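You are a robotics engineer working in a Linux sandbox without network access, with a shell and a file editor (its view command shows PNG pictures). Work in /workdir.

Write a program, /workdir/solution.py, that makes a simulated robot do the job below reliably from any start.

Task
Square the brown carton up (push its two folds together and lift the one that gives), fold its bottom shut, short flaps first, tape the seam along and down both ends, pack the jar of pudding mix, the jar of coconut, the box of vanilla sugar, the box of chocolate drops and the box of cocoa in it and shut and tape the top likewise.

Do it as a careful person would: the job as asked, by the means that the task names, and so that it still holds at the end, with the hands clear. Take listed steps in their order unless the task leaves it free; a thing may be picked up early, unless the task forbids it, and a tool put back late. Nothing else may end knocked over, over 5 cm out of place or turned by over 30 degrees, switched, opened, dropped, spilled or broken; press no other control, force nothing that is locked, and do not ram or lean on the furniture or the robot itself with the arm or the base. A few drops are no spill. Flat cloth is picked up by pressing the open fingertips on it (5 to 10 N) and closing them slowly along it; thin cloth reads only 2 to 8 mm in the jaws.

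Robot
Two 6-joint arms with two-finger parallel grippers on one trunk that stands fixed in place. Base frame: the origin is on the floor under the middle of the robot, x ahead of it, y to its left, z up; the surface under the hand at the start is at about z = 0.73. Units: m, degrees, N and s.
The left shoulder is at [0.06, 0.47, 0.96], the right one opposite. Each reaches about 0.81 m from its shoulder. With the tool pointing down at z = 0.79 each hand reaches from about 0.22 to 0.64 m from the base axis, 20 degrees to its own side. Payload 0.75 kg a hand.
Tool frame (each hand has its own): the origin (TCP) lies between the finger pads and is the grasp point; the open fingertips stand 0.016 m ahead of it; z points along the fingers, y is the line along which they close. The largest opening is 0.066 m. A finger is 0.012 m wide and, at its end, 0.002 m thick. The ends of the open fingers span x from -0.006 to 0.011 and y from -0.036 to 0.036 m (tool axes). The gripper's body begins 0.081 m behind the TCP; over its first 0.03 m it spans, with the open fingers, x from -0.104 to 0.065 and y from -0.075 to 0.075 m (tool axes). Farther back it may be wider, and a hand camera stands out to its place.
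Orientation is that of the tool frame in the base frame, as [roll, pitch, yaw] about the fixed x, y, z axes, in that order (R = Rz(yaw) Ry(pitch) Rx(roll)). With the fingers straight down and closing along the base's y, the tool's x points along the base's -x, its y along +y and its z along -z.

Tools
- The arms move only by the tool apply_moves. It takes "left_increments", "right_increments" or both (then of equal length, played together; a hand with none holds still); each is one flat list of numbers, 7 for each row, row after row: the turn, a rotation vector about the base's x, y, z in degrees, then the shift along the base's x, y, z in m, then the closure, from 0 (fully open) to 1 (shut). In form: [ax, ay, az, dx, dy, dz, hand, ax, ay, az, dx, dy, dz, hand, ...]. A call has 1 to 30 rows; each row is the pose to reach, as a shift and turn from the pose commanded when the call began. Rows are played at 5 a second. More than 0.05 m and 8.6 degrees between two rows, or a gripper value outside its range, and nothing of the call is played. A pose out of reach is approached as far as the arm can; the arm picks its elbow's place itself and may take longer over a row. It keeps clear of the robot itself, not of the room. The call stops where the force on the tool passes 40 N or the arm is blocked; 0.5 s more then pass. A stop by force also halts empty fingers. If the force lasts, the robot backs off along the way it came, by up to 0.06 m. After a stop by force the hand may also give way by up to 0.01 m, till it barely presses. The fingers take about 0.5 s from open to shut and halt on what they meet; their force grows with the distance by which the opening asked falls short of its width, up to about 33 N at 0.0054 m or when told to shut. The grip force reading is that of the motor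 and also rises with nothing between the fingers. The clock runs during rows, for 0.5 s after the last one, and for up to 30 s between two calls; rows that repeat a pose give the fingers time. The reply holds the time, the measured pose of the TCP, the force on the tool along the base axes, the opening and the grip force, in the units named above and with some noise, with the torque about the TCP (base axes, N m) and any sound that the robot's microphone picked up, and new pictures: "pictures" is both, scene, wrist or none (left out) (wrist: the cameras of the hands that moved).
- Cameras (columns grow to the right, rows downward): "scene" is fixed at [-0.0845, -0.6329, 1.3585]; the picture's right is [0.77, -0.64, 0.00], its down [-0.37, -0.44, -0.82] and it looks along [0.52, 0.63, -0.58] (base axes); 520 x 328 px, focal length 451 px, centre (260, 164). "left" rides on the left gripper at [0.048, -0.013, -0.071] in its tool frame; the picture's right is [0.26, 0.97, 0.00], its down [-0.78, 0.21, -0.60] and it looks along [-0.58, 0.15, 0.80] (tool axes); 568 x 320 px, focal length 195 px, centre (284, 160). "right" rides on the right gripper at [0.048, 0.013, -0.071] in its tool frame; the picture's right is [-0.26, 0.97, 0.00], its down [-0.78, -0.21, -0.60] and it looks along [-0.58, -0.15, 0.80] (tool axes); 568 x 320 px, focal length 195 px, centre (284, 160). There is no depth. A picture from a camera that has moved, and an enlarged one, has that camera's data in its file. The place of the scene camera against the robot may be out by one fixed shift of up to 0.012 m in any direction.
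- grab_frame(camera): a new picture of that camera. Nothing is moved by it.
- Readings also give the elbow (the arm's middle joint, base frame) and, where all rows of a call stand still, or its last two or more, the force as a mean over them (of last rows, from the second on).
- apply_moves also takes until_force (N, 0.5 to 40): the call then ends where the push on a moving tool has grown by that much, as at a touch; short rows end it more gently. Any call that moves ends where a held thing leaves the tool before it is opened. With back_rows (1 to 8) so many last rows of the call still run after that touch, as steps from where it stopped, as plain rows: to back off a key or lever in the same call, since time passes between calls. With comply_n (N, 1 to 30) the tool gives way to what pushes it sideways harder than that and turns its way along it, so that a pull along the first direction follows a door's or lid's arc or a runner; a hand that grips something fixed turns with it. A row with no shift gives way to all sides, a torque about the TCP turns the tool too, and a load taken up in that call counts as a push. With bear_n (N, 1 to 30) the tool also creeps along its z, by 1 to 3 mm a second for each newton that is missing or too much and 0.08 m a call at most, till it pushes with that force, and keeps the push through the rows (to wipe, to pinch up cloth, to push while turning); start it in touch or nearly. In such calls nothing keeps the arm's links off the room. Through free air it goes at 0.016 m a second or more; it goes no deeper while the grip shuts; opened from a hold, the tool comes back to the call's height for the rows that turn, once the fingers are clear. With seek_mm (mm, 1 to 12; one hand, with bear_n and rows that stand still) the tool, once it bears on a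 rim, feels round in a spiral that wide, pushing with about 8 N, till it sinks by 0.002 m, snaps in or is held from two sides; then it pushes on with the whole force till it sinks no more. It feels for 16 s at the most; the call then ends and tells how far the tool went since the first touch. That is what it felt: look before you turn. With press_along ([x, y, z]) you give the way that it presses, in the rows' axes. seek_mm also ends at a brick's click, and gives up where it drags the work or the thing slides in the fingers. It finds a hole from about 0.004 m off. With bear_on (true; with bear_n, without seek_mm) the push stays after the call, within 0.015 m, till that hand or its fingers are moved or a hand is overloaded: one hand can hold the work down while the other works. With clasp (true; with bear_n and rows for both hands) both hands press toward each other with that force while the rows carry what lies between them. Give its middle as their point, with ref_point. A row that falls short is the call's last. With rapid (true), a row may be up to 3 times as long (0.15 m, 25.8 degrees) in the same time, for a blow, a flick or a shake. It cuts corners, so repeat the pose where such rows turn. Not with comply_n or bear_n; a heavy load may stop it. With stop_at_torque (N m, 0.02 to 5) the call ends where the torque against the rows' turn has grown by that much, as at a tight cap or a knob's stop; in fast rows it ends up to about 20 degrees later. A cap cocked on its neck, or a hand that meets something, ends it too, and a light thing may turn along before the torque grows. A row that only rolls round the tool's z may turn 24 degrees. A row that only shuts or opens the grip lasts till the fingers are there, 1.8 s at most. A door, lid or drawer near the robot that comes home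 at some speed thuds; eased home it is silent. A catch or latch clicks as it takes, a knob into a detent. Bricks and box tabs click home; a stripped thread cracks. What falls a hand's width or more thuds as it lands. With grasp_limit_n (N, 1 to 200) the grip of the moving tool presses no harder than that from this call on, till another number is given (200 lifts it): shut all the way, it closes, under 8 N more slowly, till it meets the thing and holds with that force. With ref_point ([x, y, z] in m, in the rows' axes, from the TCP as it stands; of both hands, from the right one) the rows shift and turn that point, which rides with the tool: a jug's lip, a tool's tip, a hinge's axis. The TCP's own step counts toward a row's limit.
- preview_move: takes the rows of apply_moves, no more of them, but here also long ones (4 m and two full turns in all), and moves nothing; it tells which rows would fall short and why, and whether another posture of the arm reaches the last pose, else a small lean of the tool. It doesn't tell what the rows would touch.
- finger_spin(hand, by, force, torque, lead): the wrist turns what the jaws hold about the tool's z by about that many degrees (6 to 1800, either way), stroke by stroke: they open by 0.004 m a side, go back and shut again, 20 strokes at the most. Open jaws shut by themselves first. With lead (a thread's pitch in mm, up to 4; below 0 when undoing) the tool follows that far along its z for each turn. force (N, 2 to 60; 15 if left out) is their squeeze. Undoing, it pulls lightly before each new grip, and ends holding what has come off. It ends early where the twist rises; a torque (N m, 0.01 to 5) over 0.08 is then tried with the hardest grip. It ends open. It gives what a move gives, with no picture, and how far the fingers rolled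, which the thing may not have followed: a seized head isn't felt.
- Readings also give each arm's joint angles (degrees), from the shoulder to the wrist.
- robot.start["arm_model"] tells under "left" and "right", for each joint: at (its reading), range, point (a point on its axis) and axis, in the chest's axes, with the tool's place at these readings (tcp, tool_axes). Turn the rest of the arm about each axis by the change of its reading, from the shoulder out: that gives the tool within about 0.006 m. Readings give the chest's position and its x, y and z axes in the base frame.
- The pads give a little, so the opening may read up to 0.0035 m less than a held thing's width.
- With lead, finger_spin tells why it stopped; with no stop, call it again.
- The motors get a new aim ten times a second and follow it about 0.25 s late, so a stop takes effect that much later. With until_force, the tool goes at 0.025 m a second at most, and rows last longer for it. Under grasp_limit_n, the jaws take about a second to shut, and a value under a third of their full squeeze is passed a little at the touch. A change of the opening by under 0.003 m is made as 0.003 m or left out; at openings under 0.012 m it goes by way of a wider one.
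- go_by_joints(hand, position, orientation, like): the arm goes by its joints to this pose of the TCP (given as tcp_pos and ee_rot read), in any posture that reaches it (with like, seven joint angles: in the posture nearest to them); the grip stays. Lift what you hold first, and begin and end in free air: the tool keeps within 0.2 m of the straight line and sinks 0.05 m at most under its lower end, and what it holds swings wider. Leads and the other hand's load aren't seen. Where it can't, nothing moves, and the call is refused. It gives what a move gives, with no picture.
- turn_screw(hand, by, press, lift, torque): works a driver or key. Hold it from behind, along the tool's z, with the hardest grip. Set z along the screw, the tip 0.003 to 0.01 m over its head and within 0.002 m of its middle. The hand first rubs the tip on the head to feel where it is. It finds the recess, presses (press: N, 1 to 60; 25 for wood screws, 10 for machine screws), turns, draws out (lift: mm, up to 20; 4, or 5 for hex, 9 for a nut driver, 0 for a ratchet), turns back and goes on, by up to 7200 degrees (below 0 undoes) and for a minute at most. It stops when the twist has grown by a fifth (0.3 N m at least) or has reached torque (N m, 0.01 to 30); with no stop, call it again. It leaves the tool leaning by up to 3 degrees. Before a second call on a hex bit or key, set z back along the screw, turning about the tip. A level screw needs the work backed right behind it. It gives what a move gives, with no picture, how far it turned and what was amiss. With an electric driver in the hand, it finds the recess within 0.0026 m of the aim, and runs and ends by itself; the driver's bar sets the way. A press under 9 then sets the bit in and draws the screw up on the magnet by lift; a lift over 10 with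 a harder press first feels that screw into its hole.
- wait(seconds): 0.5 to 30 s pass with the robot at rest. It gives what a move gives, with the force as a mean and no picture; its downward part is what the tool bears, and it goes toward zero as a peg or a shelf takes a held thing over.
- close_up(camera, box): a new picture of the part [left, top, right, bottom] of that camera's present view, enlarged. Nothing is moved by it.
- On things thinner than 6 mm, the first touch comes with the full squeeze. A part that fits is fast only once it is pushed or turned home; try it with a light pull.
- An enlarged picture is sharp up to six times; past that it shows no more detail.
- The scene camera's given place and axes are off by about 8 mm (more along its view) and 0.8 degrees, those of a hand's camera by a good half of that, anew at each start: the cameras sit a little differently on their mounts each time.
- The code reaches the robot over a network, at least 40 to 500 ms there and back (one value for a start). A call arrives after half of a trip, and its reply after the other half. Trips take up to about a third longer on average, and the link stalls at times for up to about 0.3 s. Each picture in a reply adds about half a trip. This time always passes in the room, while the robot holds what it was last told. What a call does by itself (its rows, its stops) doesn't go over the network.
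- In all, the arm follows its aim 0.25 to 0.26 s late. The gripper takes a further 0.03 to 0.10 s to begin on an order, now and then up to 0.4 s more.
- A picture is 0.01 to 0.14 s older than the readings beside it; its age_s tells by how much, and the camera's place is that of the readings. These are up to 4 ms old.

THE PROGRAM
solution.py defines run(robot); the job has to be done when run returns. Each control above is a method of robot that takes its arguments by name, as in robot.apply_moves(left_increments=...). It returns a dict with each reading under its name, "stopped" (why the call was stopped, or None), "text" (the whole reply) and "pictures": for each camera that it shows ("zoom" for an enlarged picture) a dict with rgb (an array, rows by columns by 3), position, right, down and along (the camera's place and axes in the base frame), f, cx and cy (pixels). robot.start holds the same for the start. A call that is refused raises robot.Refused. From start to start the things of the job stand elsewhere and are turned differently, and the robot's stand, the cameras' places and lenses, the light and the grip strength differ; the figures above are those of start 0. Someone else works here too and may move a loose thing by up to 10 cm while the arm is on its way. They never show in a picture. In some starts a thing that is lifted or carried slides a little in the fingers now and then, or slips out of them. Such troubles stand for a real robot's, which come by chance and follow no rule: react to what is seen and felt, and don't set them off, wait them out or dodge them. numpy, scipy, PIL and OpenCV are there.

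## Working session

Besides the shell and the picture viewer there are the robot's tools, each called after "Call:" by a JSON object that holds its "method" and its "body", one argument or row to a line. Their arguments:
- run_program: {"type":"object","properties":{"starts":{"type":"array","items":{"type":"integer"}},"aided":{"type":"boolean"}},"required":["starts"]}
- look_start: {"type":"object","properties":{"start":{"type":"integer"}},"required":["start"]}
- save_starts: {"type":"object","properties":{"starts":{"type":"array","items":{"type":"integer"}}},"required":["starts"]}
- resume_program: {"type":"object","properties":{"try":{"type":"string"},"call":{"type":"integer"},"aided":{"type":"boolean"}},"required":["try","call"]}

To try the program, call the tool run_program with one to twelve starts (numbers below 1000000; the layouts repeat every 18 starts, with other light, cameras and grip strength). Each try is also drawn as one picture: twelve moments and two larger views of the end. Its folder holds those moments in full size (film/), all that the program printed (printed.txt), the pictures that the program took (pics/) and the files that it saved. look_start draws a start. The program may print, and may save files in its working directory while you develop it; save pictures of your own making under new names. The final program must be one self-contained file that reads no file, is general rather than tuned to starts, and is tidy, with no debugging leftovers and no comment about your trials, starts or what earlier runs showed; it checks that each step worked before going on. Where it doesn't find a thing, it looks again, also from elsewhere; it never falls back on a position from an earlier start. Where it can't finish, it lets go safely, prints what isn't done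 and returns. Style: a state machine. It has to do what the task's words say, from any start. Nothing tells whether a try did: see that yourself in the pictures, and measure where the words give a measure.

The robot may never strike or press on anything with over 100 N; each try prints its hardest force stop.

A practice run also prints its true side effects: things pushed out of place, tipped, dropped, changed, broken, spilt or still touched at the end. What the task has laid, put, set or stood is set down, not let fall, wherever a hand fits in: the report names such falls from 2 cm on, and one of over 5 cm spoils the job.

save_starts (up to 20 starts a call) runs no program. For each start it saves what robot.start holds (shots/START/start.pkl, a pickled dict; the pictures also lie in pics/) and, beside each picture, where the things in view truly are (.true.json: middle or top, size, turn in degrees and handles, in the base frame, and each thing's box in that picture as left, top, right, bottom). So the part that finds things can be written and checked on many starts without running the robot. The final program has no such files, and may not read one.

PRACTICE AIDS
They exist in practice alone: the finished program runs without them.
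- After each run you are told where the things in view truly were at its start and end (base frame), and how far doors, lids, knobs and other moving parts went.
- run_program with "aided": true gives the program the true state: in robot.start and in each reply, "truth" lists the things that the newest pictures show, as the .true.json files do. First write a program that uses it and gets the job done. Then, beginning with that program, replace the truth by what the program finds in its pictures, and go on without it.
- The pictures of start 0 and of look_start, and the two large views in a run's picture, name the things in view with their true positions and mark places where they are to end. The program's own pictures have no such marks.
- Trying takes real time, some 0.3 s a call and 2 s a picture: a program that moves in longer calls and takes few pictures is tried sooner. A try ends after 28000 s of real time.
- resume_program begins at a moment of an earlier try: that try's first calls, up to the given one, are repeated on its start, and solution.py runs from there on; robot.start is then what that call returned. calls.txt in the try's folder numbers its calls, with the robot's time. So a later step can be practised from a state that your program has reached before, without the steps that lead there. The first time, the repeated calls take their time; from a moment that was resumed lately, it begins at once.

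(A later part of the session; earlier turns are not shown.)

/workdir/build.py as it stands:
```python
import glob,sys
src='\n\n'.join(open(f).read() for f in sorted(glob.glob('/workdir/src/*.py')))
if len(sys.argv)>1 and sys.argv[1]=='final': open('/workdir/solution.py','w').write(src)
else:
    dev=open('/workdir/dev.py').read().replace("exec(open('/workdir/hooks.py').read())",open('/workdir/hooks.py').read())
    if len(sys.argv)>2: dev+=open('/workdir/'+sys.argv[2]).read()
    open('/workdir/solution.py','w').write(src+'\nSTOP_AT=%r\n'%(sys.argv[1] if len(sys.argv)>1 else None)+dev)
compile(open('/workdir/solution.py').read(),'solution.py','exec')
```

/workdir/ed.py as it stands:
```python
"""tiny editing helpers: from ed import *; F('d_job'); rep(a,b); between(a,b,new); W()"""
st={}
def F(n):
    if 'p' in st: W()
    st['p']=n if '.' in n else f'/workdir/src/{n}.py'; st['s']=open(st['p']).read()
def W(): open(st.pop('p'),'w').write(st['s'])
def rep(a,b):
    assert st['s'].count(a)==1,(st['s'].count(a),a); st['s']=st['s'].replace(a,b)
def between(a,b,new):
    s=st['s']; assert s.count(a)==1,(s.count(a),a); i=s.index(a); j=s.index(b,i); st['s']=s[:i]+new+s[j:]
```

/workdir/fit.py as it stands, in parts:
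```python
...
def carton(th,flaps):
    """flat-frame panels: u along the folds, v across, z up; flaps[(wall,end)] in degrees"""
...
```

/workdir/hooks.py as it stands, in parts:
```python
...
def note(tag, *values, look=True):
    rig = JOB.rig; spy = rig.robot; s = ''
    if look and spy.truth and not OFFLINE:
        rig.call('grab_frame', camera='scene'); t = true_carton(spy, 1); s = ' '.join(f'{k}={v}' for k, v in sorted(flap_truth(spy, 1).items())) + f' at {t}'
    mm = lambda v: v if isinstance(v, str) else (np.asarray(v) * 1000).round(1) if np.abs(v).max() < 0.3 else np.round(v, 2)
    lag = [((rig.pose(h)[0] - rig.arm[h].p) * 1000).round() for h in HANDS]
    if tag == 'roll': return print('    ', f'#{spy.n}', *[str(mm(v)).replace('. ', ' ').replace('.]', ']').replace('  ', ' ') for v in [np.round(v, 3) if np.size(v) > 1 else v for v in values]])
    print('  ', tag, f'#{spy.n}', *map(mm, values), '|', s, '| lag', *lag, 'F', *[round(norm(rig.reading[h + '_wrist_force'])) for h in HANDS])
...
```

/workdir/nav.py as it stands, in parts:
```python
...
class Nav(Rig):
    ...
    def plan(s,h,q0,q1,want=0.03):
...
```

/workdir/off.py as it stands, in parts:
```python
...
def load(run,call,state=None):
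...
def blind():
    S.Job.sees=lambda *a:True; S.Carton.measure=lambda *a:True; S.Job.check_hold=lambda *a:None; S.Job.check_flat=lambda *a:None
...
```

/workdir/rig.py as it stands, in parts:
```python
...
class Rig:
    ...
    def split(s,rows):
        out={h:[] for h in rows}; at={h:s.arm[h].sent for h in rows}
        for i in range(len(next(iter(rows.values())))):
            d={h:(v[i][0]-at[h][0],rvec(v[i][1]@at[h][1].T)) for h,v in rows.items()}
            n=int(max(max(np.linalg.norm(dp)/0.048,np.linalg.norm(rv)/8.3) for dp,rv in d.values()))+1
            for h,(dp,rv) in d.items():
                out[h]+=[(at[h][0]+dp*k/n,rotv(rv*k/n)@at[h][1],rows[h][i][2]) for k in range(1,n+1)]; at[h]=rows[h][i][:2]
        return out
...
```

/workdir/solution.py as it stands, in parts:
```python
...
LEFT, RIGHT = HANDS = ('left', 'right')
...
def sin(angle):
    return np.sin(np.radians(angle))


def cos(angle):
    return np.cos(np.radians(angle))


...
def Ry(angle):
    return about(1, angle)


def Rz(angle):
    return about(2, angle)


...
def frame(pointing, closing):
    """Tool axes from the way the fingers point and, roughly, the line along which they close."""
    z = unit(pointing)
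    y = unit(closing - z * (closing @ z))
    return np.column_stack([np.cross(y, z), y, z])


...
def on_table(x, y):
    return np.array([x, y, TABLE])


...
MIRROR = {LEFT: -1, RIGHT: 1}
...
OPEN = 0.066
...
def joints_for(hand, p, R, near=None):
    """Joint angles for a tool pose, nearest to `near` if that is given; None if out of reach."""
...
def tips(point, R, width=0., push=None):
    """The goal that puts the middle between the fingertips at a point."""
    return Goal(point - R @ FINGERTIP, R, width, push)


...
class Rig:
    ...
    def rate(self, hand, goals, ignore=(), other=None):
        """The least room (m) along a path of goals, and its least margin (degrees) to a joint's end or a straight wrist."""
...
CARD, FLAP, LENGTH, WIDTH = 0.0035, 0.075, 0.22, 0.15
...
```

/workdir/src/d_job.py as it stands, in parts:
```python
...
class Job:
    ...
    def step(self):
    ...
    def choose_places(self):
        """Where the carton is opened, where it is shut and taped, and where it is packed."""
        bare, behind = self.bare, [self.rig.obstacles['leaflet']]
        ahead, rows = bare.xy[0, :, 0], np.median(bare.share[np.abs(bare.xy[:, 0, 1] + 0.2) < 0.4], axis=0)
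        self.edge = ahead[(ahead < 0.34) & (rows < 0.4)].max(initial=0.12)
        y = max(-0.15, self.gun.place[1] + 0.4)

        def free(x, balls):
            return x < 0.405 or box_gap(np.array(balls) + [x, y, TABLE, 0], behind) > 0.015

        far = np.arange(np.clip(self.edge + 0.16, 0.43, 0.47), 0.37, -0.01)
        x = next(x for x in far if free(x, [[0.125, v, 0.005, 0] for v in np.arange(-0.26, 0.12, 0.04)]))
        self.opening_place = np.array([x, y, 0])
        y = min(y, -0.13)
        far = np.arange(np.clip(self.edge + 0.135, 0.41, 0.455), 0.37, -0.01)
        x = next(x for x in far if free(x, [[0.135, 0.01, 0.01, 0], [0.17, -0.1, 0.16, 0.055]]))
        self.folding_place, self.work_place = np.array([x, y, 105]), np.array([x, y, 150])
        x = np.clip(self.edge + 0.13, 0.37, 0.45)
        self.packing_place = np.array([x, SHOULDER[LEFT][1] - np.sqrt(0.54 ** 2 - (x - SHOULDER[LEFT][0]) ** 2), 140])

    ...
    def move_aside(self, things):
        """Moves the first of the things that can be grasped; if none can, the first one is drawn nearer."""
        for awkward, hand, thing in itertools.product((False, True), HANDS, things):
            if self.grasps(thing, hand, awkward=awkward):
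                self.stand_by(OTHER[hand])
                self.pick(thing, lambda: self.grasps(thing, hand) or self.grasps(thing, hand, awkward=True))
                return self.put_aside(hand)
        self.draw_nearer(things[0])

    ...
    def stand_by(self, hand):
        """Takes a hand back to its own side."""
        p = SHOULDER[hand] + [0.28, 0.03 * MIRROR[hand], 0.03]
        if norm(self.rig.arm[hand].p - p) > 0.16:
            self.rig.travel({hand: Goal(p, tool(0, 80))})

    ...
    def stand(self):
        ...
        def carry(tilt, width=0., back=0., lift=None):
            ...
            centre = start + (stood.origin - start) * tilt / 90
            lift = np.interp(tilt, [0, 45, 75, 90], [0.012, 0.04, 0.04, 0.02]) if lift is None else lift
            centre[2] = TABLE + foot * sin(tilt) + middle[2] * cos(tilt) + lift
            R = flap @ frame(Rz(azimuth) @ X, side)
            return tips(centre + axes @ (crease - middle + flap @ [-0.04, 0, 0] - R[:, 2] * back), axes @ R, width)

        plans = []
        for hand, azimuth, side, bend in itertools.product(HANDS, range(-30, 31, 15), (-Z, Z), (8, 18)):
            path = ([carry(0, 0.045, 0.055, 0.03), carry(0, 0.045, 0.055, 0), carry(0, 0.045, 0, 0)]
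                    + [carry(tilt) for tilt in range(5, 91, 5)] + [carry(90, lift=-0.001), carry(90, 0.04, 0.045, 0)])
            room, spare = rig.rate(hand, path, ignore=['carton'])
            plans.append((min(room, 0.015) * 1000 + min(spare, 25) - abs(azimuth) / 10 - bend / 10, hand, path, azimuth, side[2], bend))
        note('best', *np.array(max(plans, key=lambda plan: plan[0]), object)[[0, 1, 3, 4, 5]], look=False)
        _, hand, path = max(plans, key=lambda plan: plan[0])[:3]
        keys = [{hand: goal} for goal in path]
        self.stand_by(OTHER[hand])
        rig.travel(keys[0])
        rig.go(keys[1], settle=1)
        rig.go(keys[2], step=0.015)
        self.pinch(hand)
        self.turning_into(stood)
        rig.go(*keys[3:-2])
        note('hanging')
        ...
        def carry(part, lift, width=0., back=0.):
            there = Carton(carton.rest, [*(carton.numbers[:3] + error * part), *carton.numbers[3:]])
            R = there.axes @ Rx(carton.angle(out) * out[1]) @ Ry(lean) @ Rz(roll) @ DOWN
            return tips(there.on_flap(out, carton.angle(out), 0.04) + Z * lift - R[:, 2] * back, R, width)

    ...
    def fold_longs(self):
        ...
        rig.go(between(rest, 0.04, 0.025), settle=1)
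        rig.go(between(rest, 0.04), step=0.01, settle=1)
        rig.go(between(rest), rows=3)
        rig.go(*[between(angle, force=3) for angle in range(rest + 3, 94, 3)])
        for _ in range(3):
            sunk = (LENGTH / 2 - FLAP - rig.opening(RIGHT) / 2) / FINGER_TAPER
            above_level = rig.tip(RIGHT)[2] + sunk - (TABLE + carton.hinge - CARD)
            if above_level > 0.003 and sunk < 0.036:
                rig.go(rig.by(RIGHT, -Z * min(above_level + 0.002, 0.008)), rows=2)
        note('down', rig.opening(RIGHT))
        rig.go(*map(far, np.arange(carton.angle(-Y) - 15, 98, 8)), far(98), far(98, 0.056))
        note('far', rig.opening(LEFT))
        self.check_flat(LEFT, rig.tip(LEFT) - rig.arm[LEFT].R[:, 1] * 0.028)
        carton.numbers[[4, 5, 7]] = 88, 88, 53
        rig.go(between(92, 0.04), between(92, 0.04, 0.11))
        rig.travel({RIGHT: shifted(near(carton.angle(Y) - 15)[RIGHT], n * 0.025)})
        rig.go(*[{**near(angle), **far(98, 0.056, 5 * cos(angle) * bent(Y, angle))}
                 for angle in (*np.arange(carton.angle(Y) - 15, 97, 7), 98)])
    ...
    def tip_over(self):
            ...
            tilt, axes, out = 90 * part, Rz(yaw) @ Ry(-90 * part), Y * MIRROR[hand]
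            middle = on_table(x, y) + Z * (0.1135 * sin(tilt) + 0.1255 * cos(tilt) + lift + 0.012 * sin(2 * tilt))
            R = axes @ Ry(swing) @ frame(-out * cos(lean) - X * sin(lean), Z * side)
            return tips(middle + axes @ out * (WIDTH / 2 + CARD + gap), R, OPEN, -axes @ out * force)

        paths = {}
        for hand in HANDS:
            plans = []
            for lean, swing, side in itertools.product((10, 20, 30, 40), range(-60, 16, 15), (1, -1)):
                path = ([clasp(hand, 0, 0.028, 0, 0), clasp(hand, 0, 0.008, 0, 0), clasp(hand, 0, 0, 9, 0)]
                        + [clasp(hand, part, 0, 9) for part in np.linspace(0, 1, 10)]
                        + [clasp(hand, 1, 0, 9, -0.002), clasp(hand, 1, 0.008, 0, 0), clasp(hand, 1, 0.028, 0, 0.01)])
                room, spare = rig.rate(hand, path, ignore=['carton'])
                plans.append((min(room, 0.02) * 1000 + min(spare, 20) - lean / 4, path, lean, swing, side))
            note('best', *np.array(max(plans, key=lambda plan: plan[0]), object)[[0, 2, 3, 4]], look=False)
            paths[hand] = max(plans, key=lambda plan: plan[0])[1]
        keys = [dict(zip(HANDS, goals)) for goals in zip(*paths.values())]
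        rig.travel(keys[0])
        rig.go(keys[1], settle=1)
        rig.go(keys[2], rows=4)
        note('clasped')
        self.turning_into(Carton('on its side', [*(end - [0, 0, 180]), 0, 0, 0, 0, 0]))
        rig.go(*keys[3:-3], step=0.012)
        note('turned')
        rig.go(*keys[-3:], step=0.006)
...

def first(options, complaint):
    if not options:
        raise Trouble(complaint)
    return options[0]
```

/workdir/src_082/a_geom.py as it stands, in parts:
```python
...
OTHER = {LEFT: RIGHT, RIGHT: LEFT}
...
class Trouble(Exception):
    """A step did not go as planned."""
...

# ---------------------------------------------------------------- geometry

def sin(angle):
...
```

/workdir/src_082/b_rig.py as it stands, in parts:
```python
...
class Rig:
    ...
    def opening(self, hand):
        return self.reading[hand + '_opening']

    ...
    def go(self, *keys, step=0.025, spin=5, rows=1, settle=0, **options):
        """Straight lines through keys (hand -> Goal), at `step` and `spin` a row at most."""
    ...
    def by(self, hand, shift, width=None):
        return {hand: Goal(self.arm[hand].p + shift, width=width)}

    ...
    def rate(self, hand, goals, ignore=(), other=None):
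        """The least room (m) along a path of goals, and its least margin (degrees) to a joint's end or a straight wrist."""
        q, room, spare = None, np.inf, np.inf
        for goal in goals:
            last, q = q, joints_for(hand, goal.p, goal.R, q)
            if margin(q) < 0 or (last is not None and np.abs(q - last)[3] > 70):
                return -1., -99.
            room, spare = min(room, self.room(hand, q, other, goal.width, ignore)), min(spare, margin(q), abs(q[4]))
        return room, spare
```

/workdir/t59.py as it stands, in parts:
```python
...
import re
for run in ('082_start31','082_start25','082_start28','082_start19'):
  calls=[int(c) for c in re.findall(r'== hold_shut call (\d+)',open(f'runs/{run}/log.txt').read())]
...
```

```bash
cd /workdir && cat > t62.py <<'E'
from off import *
from solution import *
job=load('082_start28',416); rig=job.rig
def merits(start,end,hand,leans,swings,sides=(1,-1)):
    out={}
    def clasp(hand, part, gap=0., force=0, lift=0.012):
        x, y, yaw = start + (end - start) * part
        tilt, axes, out = 90 * part, Rz(yaw) @ Ry(-90 * part), Y * MIRROR[hand]
        middle = on_table(x, y) + Z * (0.1135 * sin(tilt) + 0.1255 * cos(tilt) + lift + 0.012 * sin(2 * tilt))
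        R = axes @ Ry(swing) @ frame(-out * cos(lean) - X * sin(lean), Z * side)
        return tips(middle + axes @ out * (WIDTH / 2 + CARD + gap), R, OPEN, -axes @ out * force)
    for lean,swing,side in itertools.product(leans,swings,sides):
        path = ([clasp(hand, 0, 0.028, 0, 0), clasp(hand, 0, 0.008, 0, 0), clasp(hand, 0, 0, 9, 0)]
                        + [clasp(hand, part, 0, 9) for part in np.linspace(0, 1, 10)]
                        + [clasp(hand, 1, 0, 9, -0.002), clasp(hand, 1, 0.008, 0, 0), clasp(hand, 1, 0.028, 0, 0.01)])
        room, spare = rig.rate(hand, path, ignore=['carton'])
        out[lean,swing,side]=(round(min(room, 0.02) * 1000 + min(spare, 20) - abs(lean) / 4,1),round(room*1000),round(spare),path)
    return out
end=np.array([0.41,-0.03,175])
for st in ([0.405,-0.117,141],[0.405,-0.117,135],[0.37,-0.125,141],[0.455,-0.13,141],[0.41,-0.15,165],[0.37,-0.15,165],[0.455,-0.13,165],[0.41,-0.10,150]):
    s=''
    for hand in HANDS:
        m=merits(np.array(st),end,hand,(0,10,20,30,40,50),range(-120,46,15))
        b=sorted(m.items(),key=lambda kv:-kv[1][0])[:2]
        s+=f' {hand[0]} '+' '.join(f'{k}{v[:3]}' for k,v in b)
    print(st,s.replace('np.float64','').replace(', ',','))
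m=merits(np.array([0.405,-0.117,141]),end,RIGHT,(10,),(-60,),(1,))
q=None
for g in m[10,-60,1][3]:
    q=joints_for(RIGHT,g.p,g.R,q); print(q.round())
E
python t62.py
```

```text
[0.405, -0.117, 141]  l (40,-30,-1)((27.6),92,18) (50,-30,-1)(27.5,97,21) r (10,-120,-1)((35.7),22,18) (20,-105,1)((30.7),22,16)
[0.405, -0.117, 135]  l (50,-30,-1)((26.3),97,19) (50,-15,-1)((24.1),75,17) r (30,-105,-1)((22.4),21,10) (20,-120,-1)((21.6),14,13)
[0.37, -0.125, 141]  l (40,-30,-1)(30.0,92,21) (40,-15,-1)((29.0),71,19) r (20,-105,-1)((27.0),24,12) (30,-105,-1)((22.4),21,10)
[0.455, -0.13, 141]  l (50,-30,-1)((22.3),97,15) (50,-15,-1)((20.6),75,13) r (0,-45,1)((38.4),28,18) (0,45,1)((38.4),28,18)
[0.41, -0.15, 165]  l (20,-45,-1)((33.4),61,18) (20,-30,-1)((32.9),56,18) r (0,-120,1)(40.0,23,24) (0,-120,-1)(40.0,26,24)
[0.37, -0.15, 165]  l (20,-30,-1)(35.0,56,22) (20,-15,-1)(35.0,53,20) r (0,-120,1)(40.0,28,24) (0,-120,-1)(40.0,33,24)
[0.455, -0.13, 165]  l (30,-30,-1)(32.5,78,20) (30,-45,-1)((31.2),79,19) r (0,-120,1)(40.0,28,24) (0,-120,-1)(40.0,31,24)
[0.41, -0.1, 150]  l (30,-30,-1)((31.6),78,19) (30,-45,-1)((31.2),79,19) r (0,-120,1)(40.0,26,24) (0,-120,-1)(40.0,29,22)
[ 42.  32. 155. 176.  88. -31.]
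[ 43.  31. 151. 177.  84. -31.]
[ 43.  31. 150. 177.  82. -30.]
[ 43.  28. 150. 177.  80. -30.]
[ 38.  21. 149. 166.  71. -18.]
[ 34.  17. 147. 155.  66.  -3.]
[ 30.  15. 144. 144.  63.  12.]
[ 28.  16. 139. 134.  62.  28.]
[ 26.  19. 135. 126.  64.  42.]
[ 24.  23. 130. 119.  67.  54.]
[ 23.  29. 124. 113.  70.  65.]
[ 23.  35. 118. 109.  74.  76.]
[ 23.  43. 110. 105.  77.  87.]
[ 23.  45. 109. 105.  77.  85.]
[ 21.  44. 110. 104.  78.  85.]
[ 19.  42. 113. 102.  79.  85.]
```

```bash
cd /workdir && sed -n '38,58p;166,182p;198,208p' runs/082_start35/log.txt | cut -c1-210
```

```text
   bend #164 129 106.1 | bB=0.6 fT=1.2 lT=-0.5 rT=0.7 w=135.0 at [ 0.434 -0.154  1.206  1.882] | lag [3. 5. 2.] [ 5. -4.  6.] F 14 16
   bend #166 131 106.1 | bB=0.6 fT=1.2 lT=-0.5 rT=0.7 w=135.0 at [ 0.435 -0.153  1.24   1.829] | lag [4. 6. 2.] [ 6. -5. 10.] F 13 23
   bend #168 133 105.9 | bB=0.6 fT=1.2 lT=-0.5 rT=0.7 w=135.0 at [ 0.436 -0.151  1.272  1.772] | lag [5. 8. 2.] [ 8. -6. 13.] F 14 27
== judge_opening call 171 t 295 real 433 cpu 14
   measured #175 lying q 0.85/1 [ 0.429 -0.149] [ 2. 92.] err [-1.4  0.4  0.3] bB=0.6 fT=1.1 lT=-0.5 rT=0.7 w=92.7
== stand call 176 t 300 real 441 cpu 14
   best #176 36.7 right 15 -1.0 18 |  | lag [-1. -1.  5.] [-1. -0. -0.] F 8 11
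stand: the right hand has not got the flap
== recover call 183 t 312 real 456 cpu 14
== judge_rest call 187 t 317 real 462 cpu 14
   measured #191 lying q 0.88/1 [ 0.46  -0.144] [-2. 92.] err [-0.8  0.1  0.2] bB=1.1 lT=-0.5 rT=0.7 w=92.7
== judge_opening call 192 t 322 real 469 cpu 15
   measured #196 lying q 0.79/1 [ 0.46  -0.144] [-2. 92.] err [-1.   0.7  0.3] bB=1.1 lT=-0.5 rT=0.7 w=92.7
== stand call 197 t 324 real 474 cpu 15
   best #197 36.7 right 15 -1.0 18 |  | lag [-1.  1. -0.] [-2. -0. -0.] F 25 9
stand: the right hand has not got the flap
== recover call 204 t 336 real 488 cpu 15
== judge_rest call 208 t 341 real 492 cpu 15
   measured #212 lying q 0.91/1 [ 0.492 -0.143] [-5. 92.] err [-0.9  0.1  0.2] bB=1.1 lT=-0.5 rT=0.7 w=92.7
== judge_opening call 213 t 346 real 499 cpu 15
   measured #217 lying q 0.91/1 [ 0.492 -0.142] [-5. 92.] err [-1.3  0.3  0.2] bB=1.1 lT=-0.5 rT=0.7 w=92.7
   measured #491 upright q 0.83/1 [0.374 0.024] [138.  -2.   0.  -1. -43. -50.] err [ 0.6  1.6 -0.1] bB=90.0 bT=-44.5 fB=90.1 fT=-41.2 lT=-1.4 rB=89.8 rT=1.0 w=87.4
   lowered #494 44.1 | bB=90.0 bT=-44.5 fB=90.1 fT=-41.2 lB=89.8 rB=89.8 rT=1.0 w=87.4 at [  0.374   0.023 138.352   0.039] | lag [ 1. -1. -1.] [ 1.  1. 10.] F 7 1
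   packed (0.057, -0.005, 139, 9, -5) | mix [-85.  41.  40.] 27 tilt 0; coconut [-67. -39.  40.] -70 tilt 0; sugar [-7. 25. 23.] 51 tilt 3; drops [54. -8. 26.] -40 tilt 0 [  0.374   0.023 138.362   0.036]
== pack call 500 t 785 real 1296 cpu 24
   sees #503 box of cocoa True q 0.98/1 moved [-1.  3. -1.] err [-2.  1.] -0.5 tilt 0
   grip #507 44.1 [0.7 0.  0.2] |  | lag [-0.  1. -0.] [ 1.  1. 11.] F 9 1
   STOP call 508 stopped in row 5 (left hand): the held thing left the tool; the commanded pose is now the measured one
pack: stopped in row 5 (left hand): the held thing left the tool; the commanded pose is now the measured one
== recover call 509 t 796 real 1312 cpu 24
   sees #517 box of cocoa True q 0.90/1 moved [-2.  0.  3.] err [-3.  1.] 0.5 tilt 0
== pack call 518 t 804 real 1324 cpu 24
   sees #521 box of cocoa True q 0.98/1 moved [ 1. -0. -1.] err [-2.  1.] -0.3 tilt 0
pack: the box of cocoa is not in the fingers
== recover call 527 t 814 real 1340 cpu 24
== pack call 531 t 818 real 1345 cpu 24
   sees #534 box of cocoa False q 0.00/12 moved [0. 0. 0.] err [88. -3.] -0.3 tilt 0
   sees #539 box of cocoa True q 0.00/13 moved [-91.   4.   1.] err [-2.  1.] 0.8 tilt 0
   merit #592 39.0 right |  | lag [-1.  0.  1.] [3. 1. 1.] F 9 12
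== fold_longs call 601 t 916 real 1542 cpu 26
   measured #605 upright q 0.90/1 [ 0.413 -0.153] [148.  -4.  67.  67. -42. -46.] err [-1.1  0.  -0.4] bT=-44.3 fB=90.0 fT=-41.4 lT=65.8 rB=89.7 rT=72.1 w=87.4
   down #614 53.4 | bB=90.0 bT=-44.2 fT=-41.2 lB=89.7 lT=100.6 rB=89.7 rT=116.8 w=87.6 at [  0.417  -0.152 147.683   4.863] | lag [-5.  1. -6.] [-2.  1. -1.] F 4 5
   STOP call 615 stopped in row 22 (left hand): the force on the tool passed its limit at 40 N (the readings are from after the stop); the commanded pose is now the measured one
fold_longs: stopped in row 22 (left hand): the force on the tool passed its limit at 40 N (the readings are from after the stop); the commanded pose is now the measured one
== recover call 616 t 946 real 1601 cpu 27
== fold_longs call 624 t 957 real 1624 cpu 27
   measured #628 upright q 0.69/1 [ 0.414 -0.177] [147.  -4.  67.  67. -41. -45.] err [-1.3  0.4 -0.5] bT=12.3 fB=90.0 fT=-41.0 lT=67.3 rB=89.7 rT=87.4 w=87.6
   merit #628 42.34 right |  | lag [ 1. -0.  0.] [ 0.  0. -1.] F 20 13
== fold_longs call 637 t 978 real 1662 cpu 27
```

```bash
cd /workdir && for d in runs/082_start*; do echo "${d#*start}: $(grep -A1 '^== stand' $d/log.txt | grep best | awk '{printf "%s/%s/%s/%s ",substr($4,1,1),$5,$6,$7}')"; grep -E '^   (down|far) ' $d/log.txt | sed -E 's/ \| lag.*F/ F/; s/(bT|fT|fB|bB|w)=[-0-9.]+ //g; s/ +/ /g; s/ at \[ ?[-0-9.]+ [-0-9.]+ [-0-9.]+ / tilt [/' | tr '\n' ';' | cut -c1-330; echo; done
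```

```text
19: r/15/-1.0/18 r/15/-1.0/8 
 down #255 58.0 | lB=98.1 lT=-0.4 rB=97.3 tilt [0.363] F 5 6; far #257 56.5 | lB=98.5 rB=98.0 tilt [0.029] F 24 6; down #592 43.9 | lB=89.7 lT=94.3 rB=89.7 rT=97.4 tilt [0.098] F 3 5; far #594 56.2 | lB=89.7 lT=99.2 rB=89.7 rT=104.2 tilt [0.13 ] F 19 2;

21: r/15/-1.0/18 r/15/-1.0/8 
 down #240 56.4 | lB=96.1 lT=-0.4 rB=96.7 rT=0.6 tilt [0.332] F 5 4; far #242 56.4 | lB=97.0 lT=-0.4 rB=97.1 rT=0.6 tilt [0.022] F 20 4; down #536 45.5 | lB=89.7 lT=93.5 rB=89.7 rT=97.6 tilt [0.054] F 5 5; far #538 59.0 | lB=89.7 lT=95.2 rB=89.7 rT=100.7 tilt [0.112] F 23 2;

24: r/15/-1.0/18 r/15/-1.0/8 
 down #235 57.9 | lB=92.5 lT=-0.7 rB=92.6 tilt [0.079] F 5 9; far #237 56.8 | lB=94.9 rB=94.9 tilt [0.021] F 24 6; down #642 45.8 | lB=89.7 lT=91.0 rB=89.7 rT=96.4 tilt [0.043] F 3 6; far #644 58.7 | lB=89.7 lT=92.0 rB=89.7 rT=99.0 tilt [0.07 ] F 18 5;

25: r/15/-1.0/18 r/15/-1.0/8 
 down #250 57.2 | lB=96.8 lT=-0.6 rB=97.0 tilt [0.291] F 3 7; far #252 56.4 | lB=97.6 rB=97.5 tilt [0.05 ] F 24 5; down #732 42.1 | lB=89.7 lT=90.3 rB=89.7 rT=97.0 tilt [0.186] F 3 7; far #734 56.4 | lT=95.4 rB=89.7 rT=107.1 tilt [0.061] F 25 5;

27: r/15/-1.0/18 r/15/-1.0/8 
 down #253 57.2 | lB=96.8 lT=-0.6 rB=97.4 rT=0.8 tilt [0.415] F 4 5; far #255 56.5 | lB=97.7 rB=97.8 tilt [0.082] F 22 5; down #554 44.6 | lB=89.7 lT=99.7 rB=89.7 rT=110.9 tilt [4.431] F 5 4; far #556 56.5 | lB=89.7 lT=99.5 rB=89.7 rT=105.3 tilt [0.039] F 21 3;

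28: r/15/-1.0/18 
 down #237 59.8 | lB=97.4 lT=-0.7 rB=97.9 rT=0.8 tilt [0.033] F 5 6; far #239 56.7 | lB=98.8 rB=99.0 tilt [0.028] F 23 2;

29: r/15/-1.0/18 r/15/-1.0/8 
 down #231 56.2 | lB=95.7 lT=-0.6 rB=96.5 tilt [0.525] F 3 6; far #233 56.9 | lB=96.7 rB=97.0 tilt [0.047] F 17 5; down #542 48.6 | lB=89.7 lT=96.9 rB=89.7 rT=105.3 tilt [1.921] F 5 6; far #544 56.4 | lB=89.7 lT=99.0 rB=89.7 rT=103.9 tilt [0.06 ] F 22 2;

30: r/15/-1.0/18 r/15/-1.0/8 
 down #259 59.0 | lB=97.2 lT=-0.7 rB=99.4 rT=0.8 tilt [0.964] F 4 6; far #261 56.5 | lB=98.5 lT=-0.7 rB=99.5 tilt [0.048] F 26 5; down #652 46.4 | lB=89.7 lT=92.5 rB=89.7 rT=98.6 tilt [0.071] F 4 5; far #654 56.5 | lB=89.7 lT=96.0 rB=89.7 rT=102.3 tilt [0.052] F 25 4;

31: r/15/-1.0/18 
 down #252 53.9 | lB=94.3 rB=94.6 rT=0.5 tilt [0.071] F 3 11; far #254 57.8 | lB=94.7 rB=95.0 tilt [0.016] F 18 14;

32: r/15/-1.0/18 r/15/-1.0/8 
 down #262 60.0 | lB=96.5 rB=96.6 tilt [0.066] F 3 5; far #264 56.5 | lB=98.7 rB=98.9 tilt [0.032] F 20 3; down #572 36.8 | lB=89.7 lT=84.1 rB=89.7 rT=87.7 tilt [0.024] F 4 13; far #574 60.0 | lB=89.7 lT=90.4 rB=89.7 rT=94.1 tilt [0.094] F 18 5;

34: r/15/-1.0/18 r/15/-1.0/8 
 down #227 57.0 | lB=97.2 lT=-0.5 rB=97.1 rT=0.8 tilt [0.09 ] F 4 5; far #229 56.7 | lB=97.8 rB=97.5 tilt [0.029] F 20 7; down #546 36.7 | lB=89.7 lT=83.6 rB=89.7 rT=88.9 tilt [0.011] F 3 11; far #548 59.8 | lB=89.7 lT=90.2 rB=89.7 rT=93.0 tilt [0.08 ] F 20 4;

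35: r/15/-1.0/18 r/15/-1.0/18 r/15/-1.0/8 r/15/-1.0/8 
 down #274 56.4 | lB=95.9 lT=-0.4 rB=96.8 rT=0.6 tilt [0.367] F 4 6; far #276 56.4 | lB=96.9 rB=97.1 tilt [0.07 ] F 26 6; down #614 53.4 | lB=89.7 lT=100.6 rB=89.7 rT=116.8 tilt [4.863] F 4 5; down #649 53.4 | lB=89.7 lT=79.8 rB=89.7 rT=109.6 tilt [0.102] F 4 9; far #651 56.7 | lB=89.7 lT=90.0 rB=89.7 rT=111.2 tilt [0.038] F 25 
```

```bash
cd /workdir && head -3 runs/082_start35/calls.txt; sed -n '606,616p' runs/082_start35/calls.txt | cut -c1-170; for s in 19 21 24 25 27 29 30 32 34 35; do n=$(grep -E '^   down ' runs/082_start$s/log.txt | sed -n 2p | grep -oE '#[0-9]+' | tr -d '#'); echo "$s $(awk -v n=$n '$1>n-7 && $1<n {printf "%.1f ", $2-p} {p=$2}' runs/082_start$s/calls.txt) $(grep -E '^   down ' runs/082_start$s/log.txt | sed -n 2p | grep -oE 'lag.*F')"; done
```

```text
1 1.1 s wait
2 1.8 s go_by_joints
3 2.6 s go_by_joints
606 926.4 s apply_moves
607 927.6 s apply_moves
608 928.4 s apply_moves
609 929.5 s apply_moves
610 935.5 s apply_moves
611 937.7 s apply_moves
612 938.6 s apply_moves
613 939.6 s apply_moves
614 939.6 s grab_frame
615 945.0 s apply_moves
616 946.0 s wait
19 1.4 1.3 1.0 6.2 2.4 1.1  lag [-4.  2. -6.] [ 1. -0.  1.] F
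21 6.2 1.4 1.4 6.2 2.4 1.2  lag [-4.  1. -3.] [-2.  0. -1.] F
24 1.5 1.1 1.6 1.7 2.4 1.3  lag [-2.  3. -5.] [-1. -0.  0.] F
25 1.4 1.3 1.0 6.2 2.4 1.1  lag [-1.  2. -5.] [-1.  1.  0.] F
27 1.5 1.2 1.5 6.3 2.5 1.3  lag [-4.  0. -6.] [ 0. -1. -1.] F
29 1.2 0.7 1.2 6.0 2.1 1.1  lag [-0.  3. -3.] [-1.  1. -1.] F
30 1.2 1.2 0.9 6.0 2.2 1.1  lag [-3. -0. -5.] [-3. -0. -2.] F
32 1.3 0.8 4.4 2.3 1.0 1.0  lag [-4.  2. -5.] [ 3.  1. 10.] F
34 0.8 1.2 0.7 6.0 2.3 1.0  lag [-3. -1. -5.] [-1.  1.  3.] F
35 0.8 1.1 6.0 2.2 0.9 1.0  lag [-5.  1. -6.] [-2.  1. -1.] F
```

```bash
cd /workdir && grep -B2 -A7 "STOP call.*left the tool" runs/082_start24/log.txt runs/082_start34/log.txt -h | cut -c1-170; grep -l "left the tool" runs/*/log.txt; grep -h "^   lowered" runs/082_start*/log.txt | awk '{print $3}' | tr '\n' ' '
```

```text
   sees #507 box of vanilla sugar True q 0.53/24 moved [-0. -0.  3.] err [ 2. -1.] 2.4 tilt 0
   grip #511 38.7 [0.3 0.  1.5] |  | lag [-0.  0. -1.] [-2.  3. -4.] F 12 1
   STOP call 513 stopped in row 9 (left hand): the held thing left the tool; the commanded pose is now the measured one
pack: stopped in row 9 (left hand): the held thing left the tool; the commanded pose is now the measured one
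== recover call 514 t 1002 real 1785 cpu 23
   sees #522 box of vanilla sugar True q 0.00/19 moved [11. 39. 30.] err [ 1. -2.] -0.2 tilt 0
== pack call 523 t 1013 real 1802 cpu 24
   sees #526 box of vanilla sugar True q 0.87/1 moved [0. 0. 0.] err [ 1. -2.] -0.1 tilt 0
   grip #529 38.5 [ 1.  -0.   1.7] |  | lag [-2. -0. -2.] [ 1. -2. -2.] F 8 2
   measured #535 upright q 0.83/1 [0.366 0.027] [141.   2.   2.  -1. -43. -43.] err [-1.1 -1.8 -0.2] bT=-43.1 fB=90.1 fT=-42.5 lB=89.7 rT=0.6 w=92.0
--
   sees #433 box of chocolate drops True q 0.99/1 moved [0. 2. 0.] err [-2.  7.] 0.6 tilt 0
   grip #437 44.4 [ 3.8 -0.   1. ] |  | lag [-3. -3. -0.] [-0.  0. 12.] F 5 1
   STOP call 438 stopped in row 5 (left hand): the held thing left the tool; the commanded pose is now the measured one
pack: stopped in row 5 (left hand): the held thing left the tool; the commanded pose is now the measured one
== recover call 439 t 717 real 1173 cpu 22
   sees #447 box of chocolate drops True q 0.95/1 moved [-8. -3.  5.] err [-2.  7.] 1.0 tilt 0
== pack call 448 t 725 real 1185 cpu 22
   sees #451 box of chocolate drops True q 0.97/1 moved [ 1.  0. -0.] err [-1.  7.] 0.9 tilt 0
   grip #455 44.4 [ 3.5 -0.  -0.9] |  | lag [-1. -4.  1.] [-1. -2. -4.] F 7 2
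   measured #461 upright q 0.84/1 [0.374 0.026] [137.  -3.  -1.  -2. -47. -44.] err [6.5 7.6 0.1] bB=90.0 bT=-42.5 fB=90.1 fT=-44.5 lT=-1.1 rB=89.8 rT=0.7 w=88.0
runs/082_start24/log.txt
runs/082_start34/log.txt
runs/082_start35/log.txt
51.5 51.5 38.2 44.3 44.3 44.3 52.5 52.8 38.5 44.2 44.2 52.4 53.0 38.5 44.2 44.2 52.5 52.8 38.2 44.2 44.2 51.8 52.9 38.2 44.3 44.3 52.5 52.8 38.5 44.2 44.2 52.6 52.6 38.5 44.3 44.3 53.1 52.8 38.6 44.4 44.1 53.2 52.8 38.8 44.4 44.4 53.1 53.1 38.4 44.1 44.1 
```

```bash
cd /workdir && for d in runs/082_start*; do grep -E '^   (packed|lowered)' $d/log.txt | tail -2 | sed -E 's/ \| lag.*//; s/[a-z][BT]=[-0-9.]+ //g; s/w=[0-9.]+ //; s/ +/ /g; s/\(0.005[^|]*\|//; s/ tilt 0//g; s/\. / /g; s/\.\]/]/g' | tr '\n' ' ' | cut -c1-250; echo; done; grep -n "layout\|SLOTS" lay.py | head; wc -l lay.py
```

```text
 lowered #535 44.3 | at [ 0.369 0.019 135.542 0.096]  packed  mix [-85 36 40] -77; coconut [-72 -36 40] -23; sugar [-4 31 23] 51 tilt 3; drops [56 -9 26] -40; cocoa [ 1 -31 34] 51 [ 0.37 0.025 135.446 0.02 ] 

 lowered #481 44.2 | at [ 0.364 0.032 139.599 0.146]  packed  mix [-85 38 40] 79; coconut [-69 -38 40] -62; sugar [-4 33 23] 50 tilt 3; drops [55 -7 26] -41; cocoa [ 1 -28 34] 50 [ 0.366 0.042 139.054 0.102] 

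 lowered #585 44.2 | at [ 0.369 0.026 142.082 0.085]  packed  mix [-82 39 40] 75; coconut [-67 -38 40] -8; sugar [-6 36 24] 39 tilt 3; drops [55 -6 26] -41; cocoa [ 0 -31 36] 49 tilt 5 [ 0.37 0.036 141.207 0.063] 

 lowered #675 44.2 | at [ 0.369 0.034 136.661 0.022]  packed  mix [-84 42 40] -73; coconut [-63 -37 40] 18; sugar [-12 37 24] 42 tilt 3; drops [58 -8 26] -41; cocoa [ 0 -25 34] 49 [ 0.371 0.043 135.821 0.012] 

 lowered #496 44.3 | at [ 0.373 0.028 138.553 0.084]  packed  mix [-85 41 40] 15; coconut [-69 -39 40] 47; sugar [-9 28 23] 49 tilt 3; drops [58 -8 26] -42; cocoa [ 1 -31 34] 50 [ 0.375 0.036 137.56 0.048] 


 lowered #486 44.2 | at [ 0.373 0.026 137.237 0.022]  packed  mix [-84 43 40] -19; coconut [-68 -37 40] -12; sugar [-9 35 24] 43 tilt 3; drops [55 -5 26] -41; cocoa [ -0 -30 34] 48 [ 0.375 0.034 137.397 0.062] 

 lowered #594 44.3 | at [ 0.367 0.031 140.897 0.037]  packed  mix [-85 41 40] 80; coconut [-68 -37 40] -4; sugar [-8 31 23] 45 tilt 3; drops [52 -9 26] -42; cocoa [ -1 -28 34] 49 [ 0.369 0.039 140.792 0.024] 


 lowered #512 44.1 | at [ 0.369 0.016 137.997 0.003]  packed  mix [-84 39 40] -0; coconut [-67 -38 40] 28; sugar [-5 33 23] 45 tilt 3; drops [56 -5 26] -41; cocoa [ 2 -32 34] 50 [ 0.37 0.024 138.148 0.106] 

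 lowered #488 44.4 | at [ 0.368 0.019 136.636 0.06 ]  packed  mix [-85 38 40] 52; coconut [-69 -41 40] 57; sugar [-8 29 23] 47 tilt 3; drops [54 -8 26] -41; cocoa [ 1 -33 34] 50 [ 0.37 0.028 135.151 0.06 ] 

 lowered #555 44.1 | at [ 0.374 0.023 138.062 0.041]  packed  mix [-84 42 40] 28; coconut [-69 -36 40] -71; sugar [-9 35 24] 40 tilt 3; drops [53 -7 26] -41; cocoa [ 1 -29 35] 49 [ 0.376 0.032 138.009 0.073] 

24 lay.py
```

```bash
cd /workdir && cat lay.py; cat fake.py
```

```text
import json,glob,numpy as np,cv2,pickle
from vis import *
from base import *
def truth(s):
    T={}
    for f in glob.glob(f'shots/{s}/pics/*.true.json'):
        d=json.load(open(f))
        for t in (d if isinstance(d,list) else d.get('things',d)): T[t['name']]=t
    return T
if __name__=='__main__':
    ims=[]
    for s in range(18):
        T=truth(s); c=load(f'shots/{s}/pics/000_scene')
        im=np.array(ortho(c,[0,0,0.73],[0,-1,0],[1,0,0],(-0.55,0.85),(0.05,0.95),res=0.0035,grid=0))
        im=np.clip(im*(150/np.percentile(im,80)),0,255).astype(np.uint8)
        for x in np.arange(0.1,1,0.1): cv2.line(im,(0,int((0.95-x)/0.0035)),(6,int((0.95-x)/0.0035)),(255,255,0))
        for y in (-0.47,0,0.47): cv2.circle(im,(int((0.55-y)/0.0035),int((0.95-0.06)/0.0035)),3,(0,255,255),-1)
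        cv2.circle(im,(int((0.55-0)/0.0035),int((0.95-0.4)/0.0035)),2,(0,255,0),-1)
        cv2.putText(im,str(s),(8,16),0,0.6,(255,255,0),2); ims.append(im)
        t=T['brown carton inside']; G=Rz(t['yaw']+90); C=np.array([*t['top'][:2],0])+0.045*G[:,0]
        g=T.get('red tape gun'); lf=[v for k,v in T.items() if 'leaflet' in k]
        print(s,C[:2].round(3),t['yaw']+90,'gun',g and (g['centre'][:2],g['yaw']),'leaf',lf and (lf[0]['centre'][:2],lf[0].get('yaw'),lf[0].get('size')))
    ims+= [ims[0]*0]*2
    Image.fromarray(np.vstack([np.hstack(ims[i:i+4]) for i in range(0,20,4)])).save('view/a.png')
"""kinematic stand-in for the robot, to catch plain errors offline"""
import pickle,numpy as np,solution as S
from scipy.spatial.transform import Rotation
class Fake:
    class Refused(Exception): pass
    def __init__(s,start=0):
        s.start=pickle.load(open(f'/workdir/shots/{start}/start.pkl','rb')); s.r=dict(s.start); s.cmd={h:(np.array(s.r[h+'_tcp_pos']),Rotation.from_euler('xyz',s.r[h+'_ee_rot'],degrees=True).as_matrix()) for h in S.HANDS}; s.q={h:np.delete(s.r[h+'_joint angles'],2) for h in S.HANDS}
    def apply_moves(s,pictures=None,**a):
        for h in S.HANDS:
            if h+'_increments' not in a: continue
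            rows=np.reshape(a[h+'_increments'],(-1,7)); p0,R0=s.cmd[h]
            for w in rows: p,R=p0+w[3:6],S.turn(w[:3])@R0; s.q[h]=S.follow(h,p,R,s.q[h])
            s.cmd[h]=p,R; s.r.update({h+'_tcp_pos':p,h+'_ee_rot':Rotation.from_matrix(R).as_euler('xyz',degrees=True),h+'_joint angles':np.insert(s.q[h],2,0),h+'_opening':(1-w[6])*0.066})
        s.r['clock']+=len(rows)/5+0.8; return dict(s.r)
    def go_by_joints(s,hand,position,orientation,like):
        s.q[hand]=np.delete(like,2); s.cmd[hand]=np.array(position),Rotation.from_euler('xyz',orientation,degrees=True).as_matrix()
        s.r.update({hand+'_tcp_pos':np.array(position),hand+'_ee_rot':orientation,hand+'_joint angles':np.array(like)}); return dict(s.r)
    def wait(s,seconds): s.r['clock']+=seconds; return dict(s.r)
    def grab_frame(s,camera):
        pic=dict(s.start['pictures'][camera])
        if camera!='scene': p,A=S.lens_pose(camera,s.q[camera],np.zeros(12)); pic.update(position=p,right=A[0],down=A[1],along=A[2])
        s.r['clock']+=0.4; return dict(s.r,pictures={camera:pic})
```

```bash
cd /workdir && cp -r src src_085 && cat > e1.py <<'E'
from ed import *
F('b_rig')
rep('''        return room, spare
''','''        return room, spare

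    def best(self, plans, roomy=0.02, ample=25):
        """Of plans (hand, path, cost) at the carton, the hand and path with the most room and margin for the cost."""
        rated = []
        for hand, path, cost in plans:
            room, spare = self.rate(hand, path, ignore=['carton'])
            if room > -0.01:
                rated.append((cost - min(room, roomy) * 1000 - min(spare, ample), hand, path))
        best = first(sorted(rated, key=lambda plan: plan[0]), 'no hand has room to work at the carton')
        note('best', -best[0], best[1], plans[[path is best[2] for _, path, _ in plans].index(True)][2], look=False)
        return best[1:]
''')
F('a_geom')
rep('''# ---------------------------------------------------------------- geometry
''','''def first(options, complaint):
    if not options:
        raise Trouble(complaint)
    return options[0]


# ---------------------------------------------------------------- geometry
''')
F('d_job')
rep('''

def first(options, complaint):
    if not options:
        raise Trouble(complaint)
    return options[0]
''','')
rep("        y = min(y, -0.13)\n","        y = -0.13\n")
between('''            path = ([carry(0, 0.045, 0.055, 0.03)''','''        keys = [{hand: goal} for goal in path]''','''            below = -0.04 * sin(bend)
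            path = ([carry(0, 0.058, 0.055, below + 0.03), carry(0, 0.058, 0.055, below), carry(0, 0.058, 0, 0)]
                    + [carry(tilt) for tilt in range(5, 91, 5)] + [carry(90, lift=-0.001), carry(90, 0.04, 0.045, 0)])
            plans.append((hand, path, abs(azimuth) / 10 + bend / 10))
        hand, path = rig.best(plans, roomy=0.015)
''')
between('''            room, spare = rig.rate(hand, path, ignore=['carton'])
            plans.append((min(room, 0.02) * 1000 + min(spare, 25) - abs(lean) / 5, hand, path))''','''        self.stand_by(OTHER[hand])''','''            plans.append((hand, path, abs(lean) / 5))
        hand, path = rig.best(plans)
''')
rep("itertools.product((10, 20, 30, 40), range(-60, 16, 15), (1, -1))","itertools.product((10, 20, 30, 40, 50), range(-120, 1, 15), (1, -1))")
between('''                room, spare = rig.rate(hand, path, ignore=['carton'])
                plans.append((min(room, 0.02) * 1000 + min(spare, 20) - lean / 4''','''        keys = [dict''','''                plans.append((hand, path, lean / 4 + abs(swing + 45) / 50))
            paths[hand] = rig.best(plans, ample=20)[1]
''')
between('''                room, spare = rig.rate(hand, path, ignore=['carton'])
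                plans.append((min(room, 0.02) * 1000 + min(spare, 20) - abs(lean) / 5 - tilt''','''        keys = [dict''','''                plans.append((hand, path, abs(lean) / 5 + tilt / 5))
            paths[hand] = rig.best(plans, ample=20)[1]
''')
rep('''                rig.go(rig.by(RIGHT, -Z * min(above_level + 0.002, 0.008)), rows=2)
''','''                width = min(rig.arm[RIGHT].width, rig.opening(RIGHT) + 0.005)
                rig.go(rig.by(RIGHT, -Z * min(above_level + 0.002, 0.008), width), rows=2)
''')
W()
E
python e1.py && python build.py None && cat > t63.py <<'E'
from off import *
import sys
blind()
for run in ('082_start28','082_start35','082_start30'):
  for l in open(f'runs/{run}/log.txt'):
    if l.startswith('==') and l.split()[1] in ('stand','tip_over','splay') and (run,l.split()[3]) not in (('082_start28','425'),('082_start28','434')):
        try: job=load(run,int(l.split()[3]))
        except SystemExit: continue
        t=time.time(); print(run,l.split()[1],job.carton.numbers[:3],end=' '); job.step(); print('   ->',job.state,round(time.time()-t,1))
E
python t63.py 2>&1 | grep -vE "hanging|clasped|turned|released|bent" | sed -E 's/\|.*//' | paste -s | sed 's/082_start/\n/g' | tr -s ' \t' | cut -c1-160
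```

```text
28 stand [ 0.432 -0.05 1.452] best #185 32.44 right 3.3 	stand: the right hand has not got the flap	 -> recover 0.3	
28 tip_over [ 0.405 -0.117 141.12 ] best #416 27.33 left 10.3 	 best #416 34.21 right 4.0 	 -> judge_rest 0.8	
35 stand [ 0.429 -0.149 1.531] best #176 36.7 right 3.3 	stand: the right hand has not got the flap	 -> recover 0.3	
35 stand [ 0.46 -0.144 -1.64 ] best #197 36.7 right 3.3 	stand: the right hand has not got the flap	 -> recover 0.3	
35 stand [ 0.492 -0.142 -4.894] best #218 37.7 right 2.3 	stand: the right hand has not got the flap	 -> recover 0.3	
35 tip_over [ 0.414 -0.153 149.71 ] best #360 28.28 left 10.3 	 best #360 37.5 right 2.5 	 -> judge_rest 1.0	
35 stand [ 0.411 -0.028 -6.611] best #375 37.7 right 2.3 	stand: the right hand has not got the flap	 -> recover 0.3	
35 splay [ 0.37 0.024 137.701] best #396 35.0 left 5.0 	 best #396 35.0 right 5.0 	 -> splay 0.3	
35 splay [ 0.371 0.023 137.727] -> pack 0.1	
30 stand [ 0.427 -0.157 -2.297] best #205 36.7 right 3.3 	stand: the right hand has not got the flap	 -> recover 0.2	
30 tip_over [ 0.373 -0.125 153.134] best #442 32.25 left 5.0 	 best #442 36.9 right 3.1 	 -> judge_rest 1.1	
30 stand [ 0.41 -0.03 -5.927] best #457 37.7 right 2.3 	stand: the right hand has not got the flap	 -> recover 0.2	
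30 splay [ 0.368 0.027 139.444] best #478 35.0 left 5.0 	 best #478 35.0 right 5.0 	 -> splay 0.3	
30 splay [ 0.368 0.027 139.345] -> pack 0.1
```

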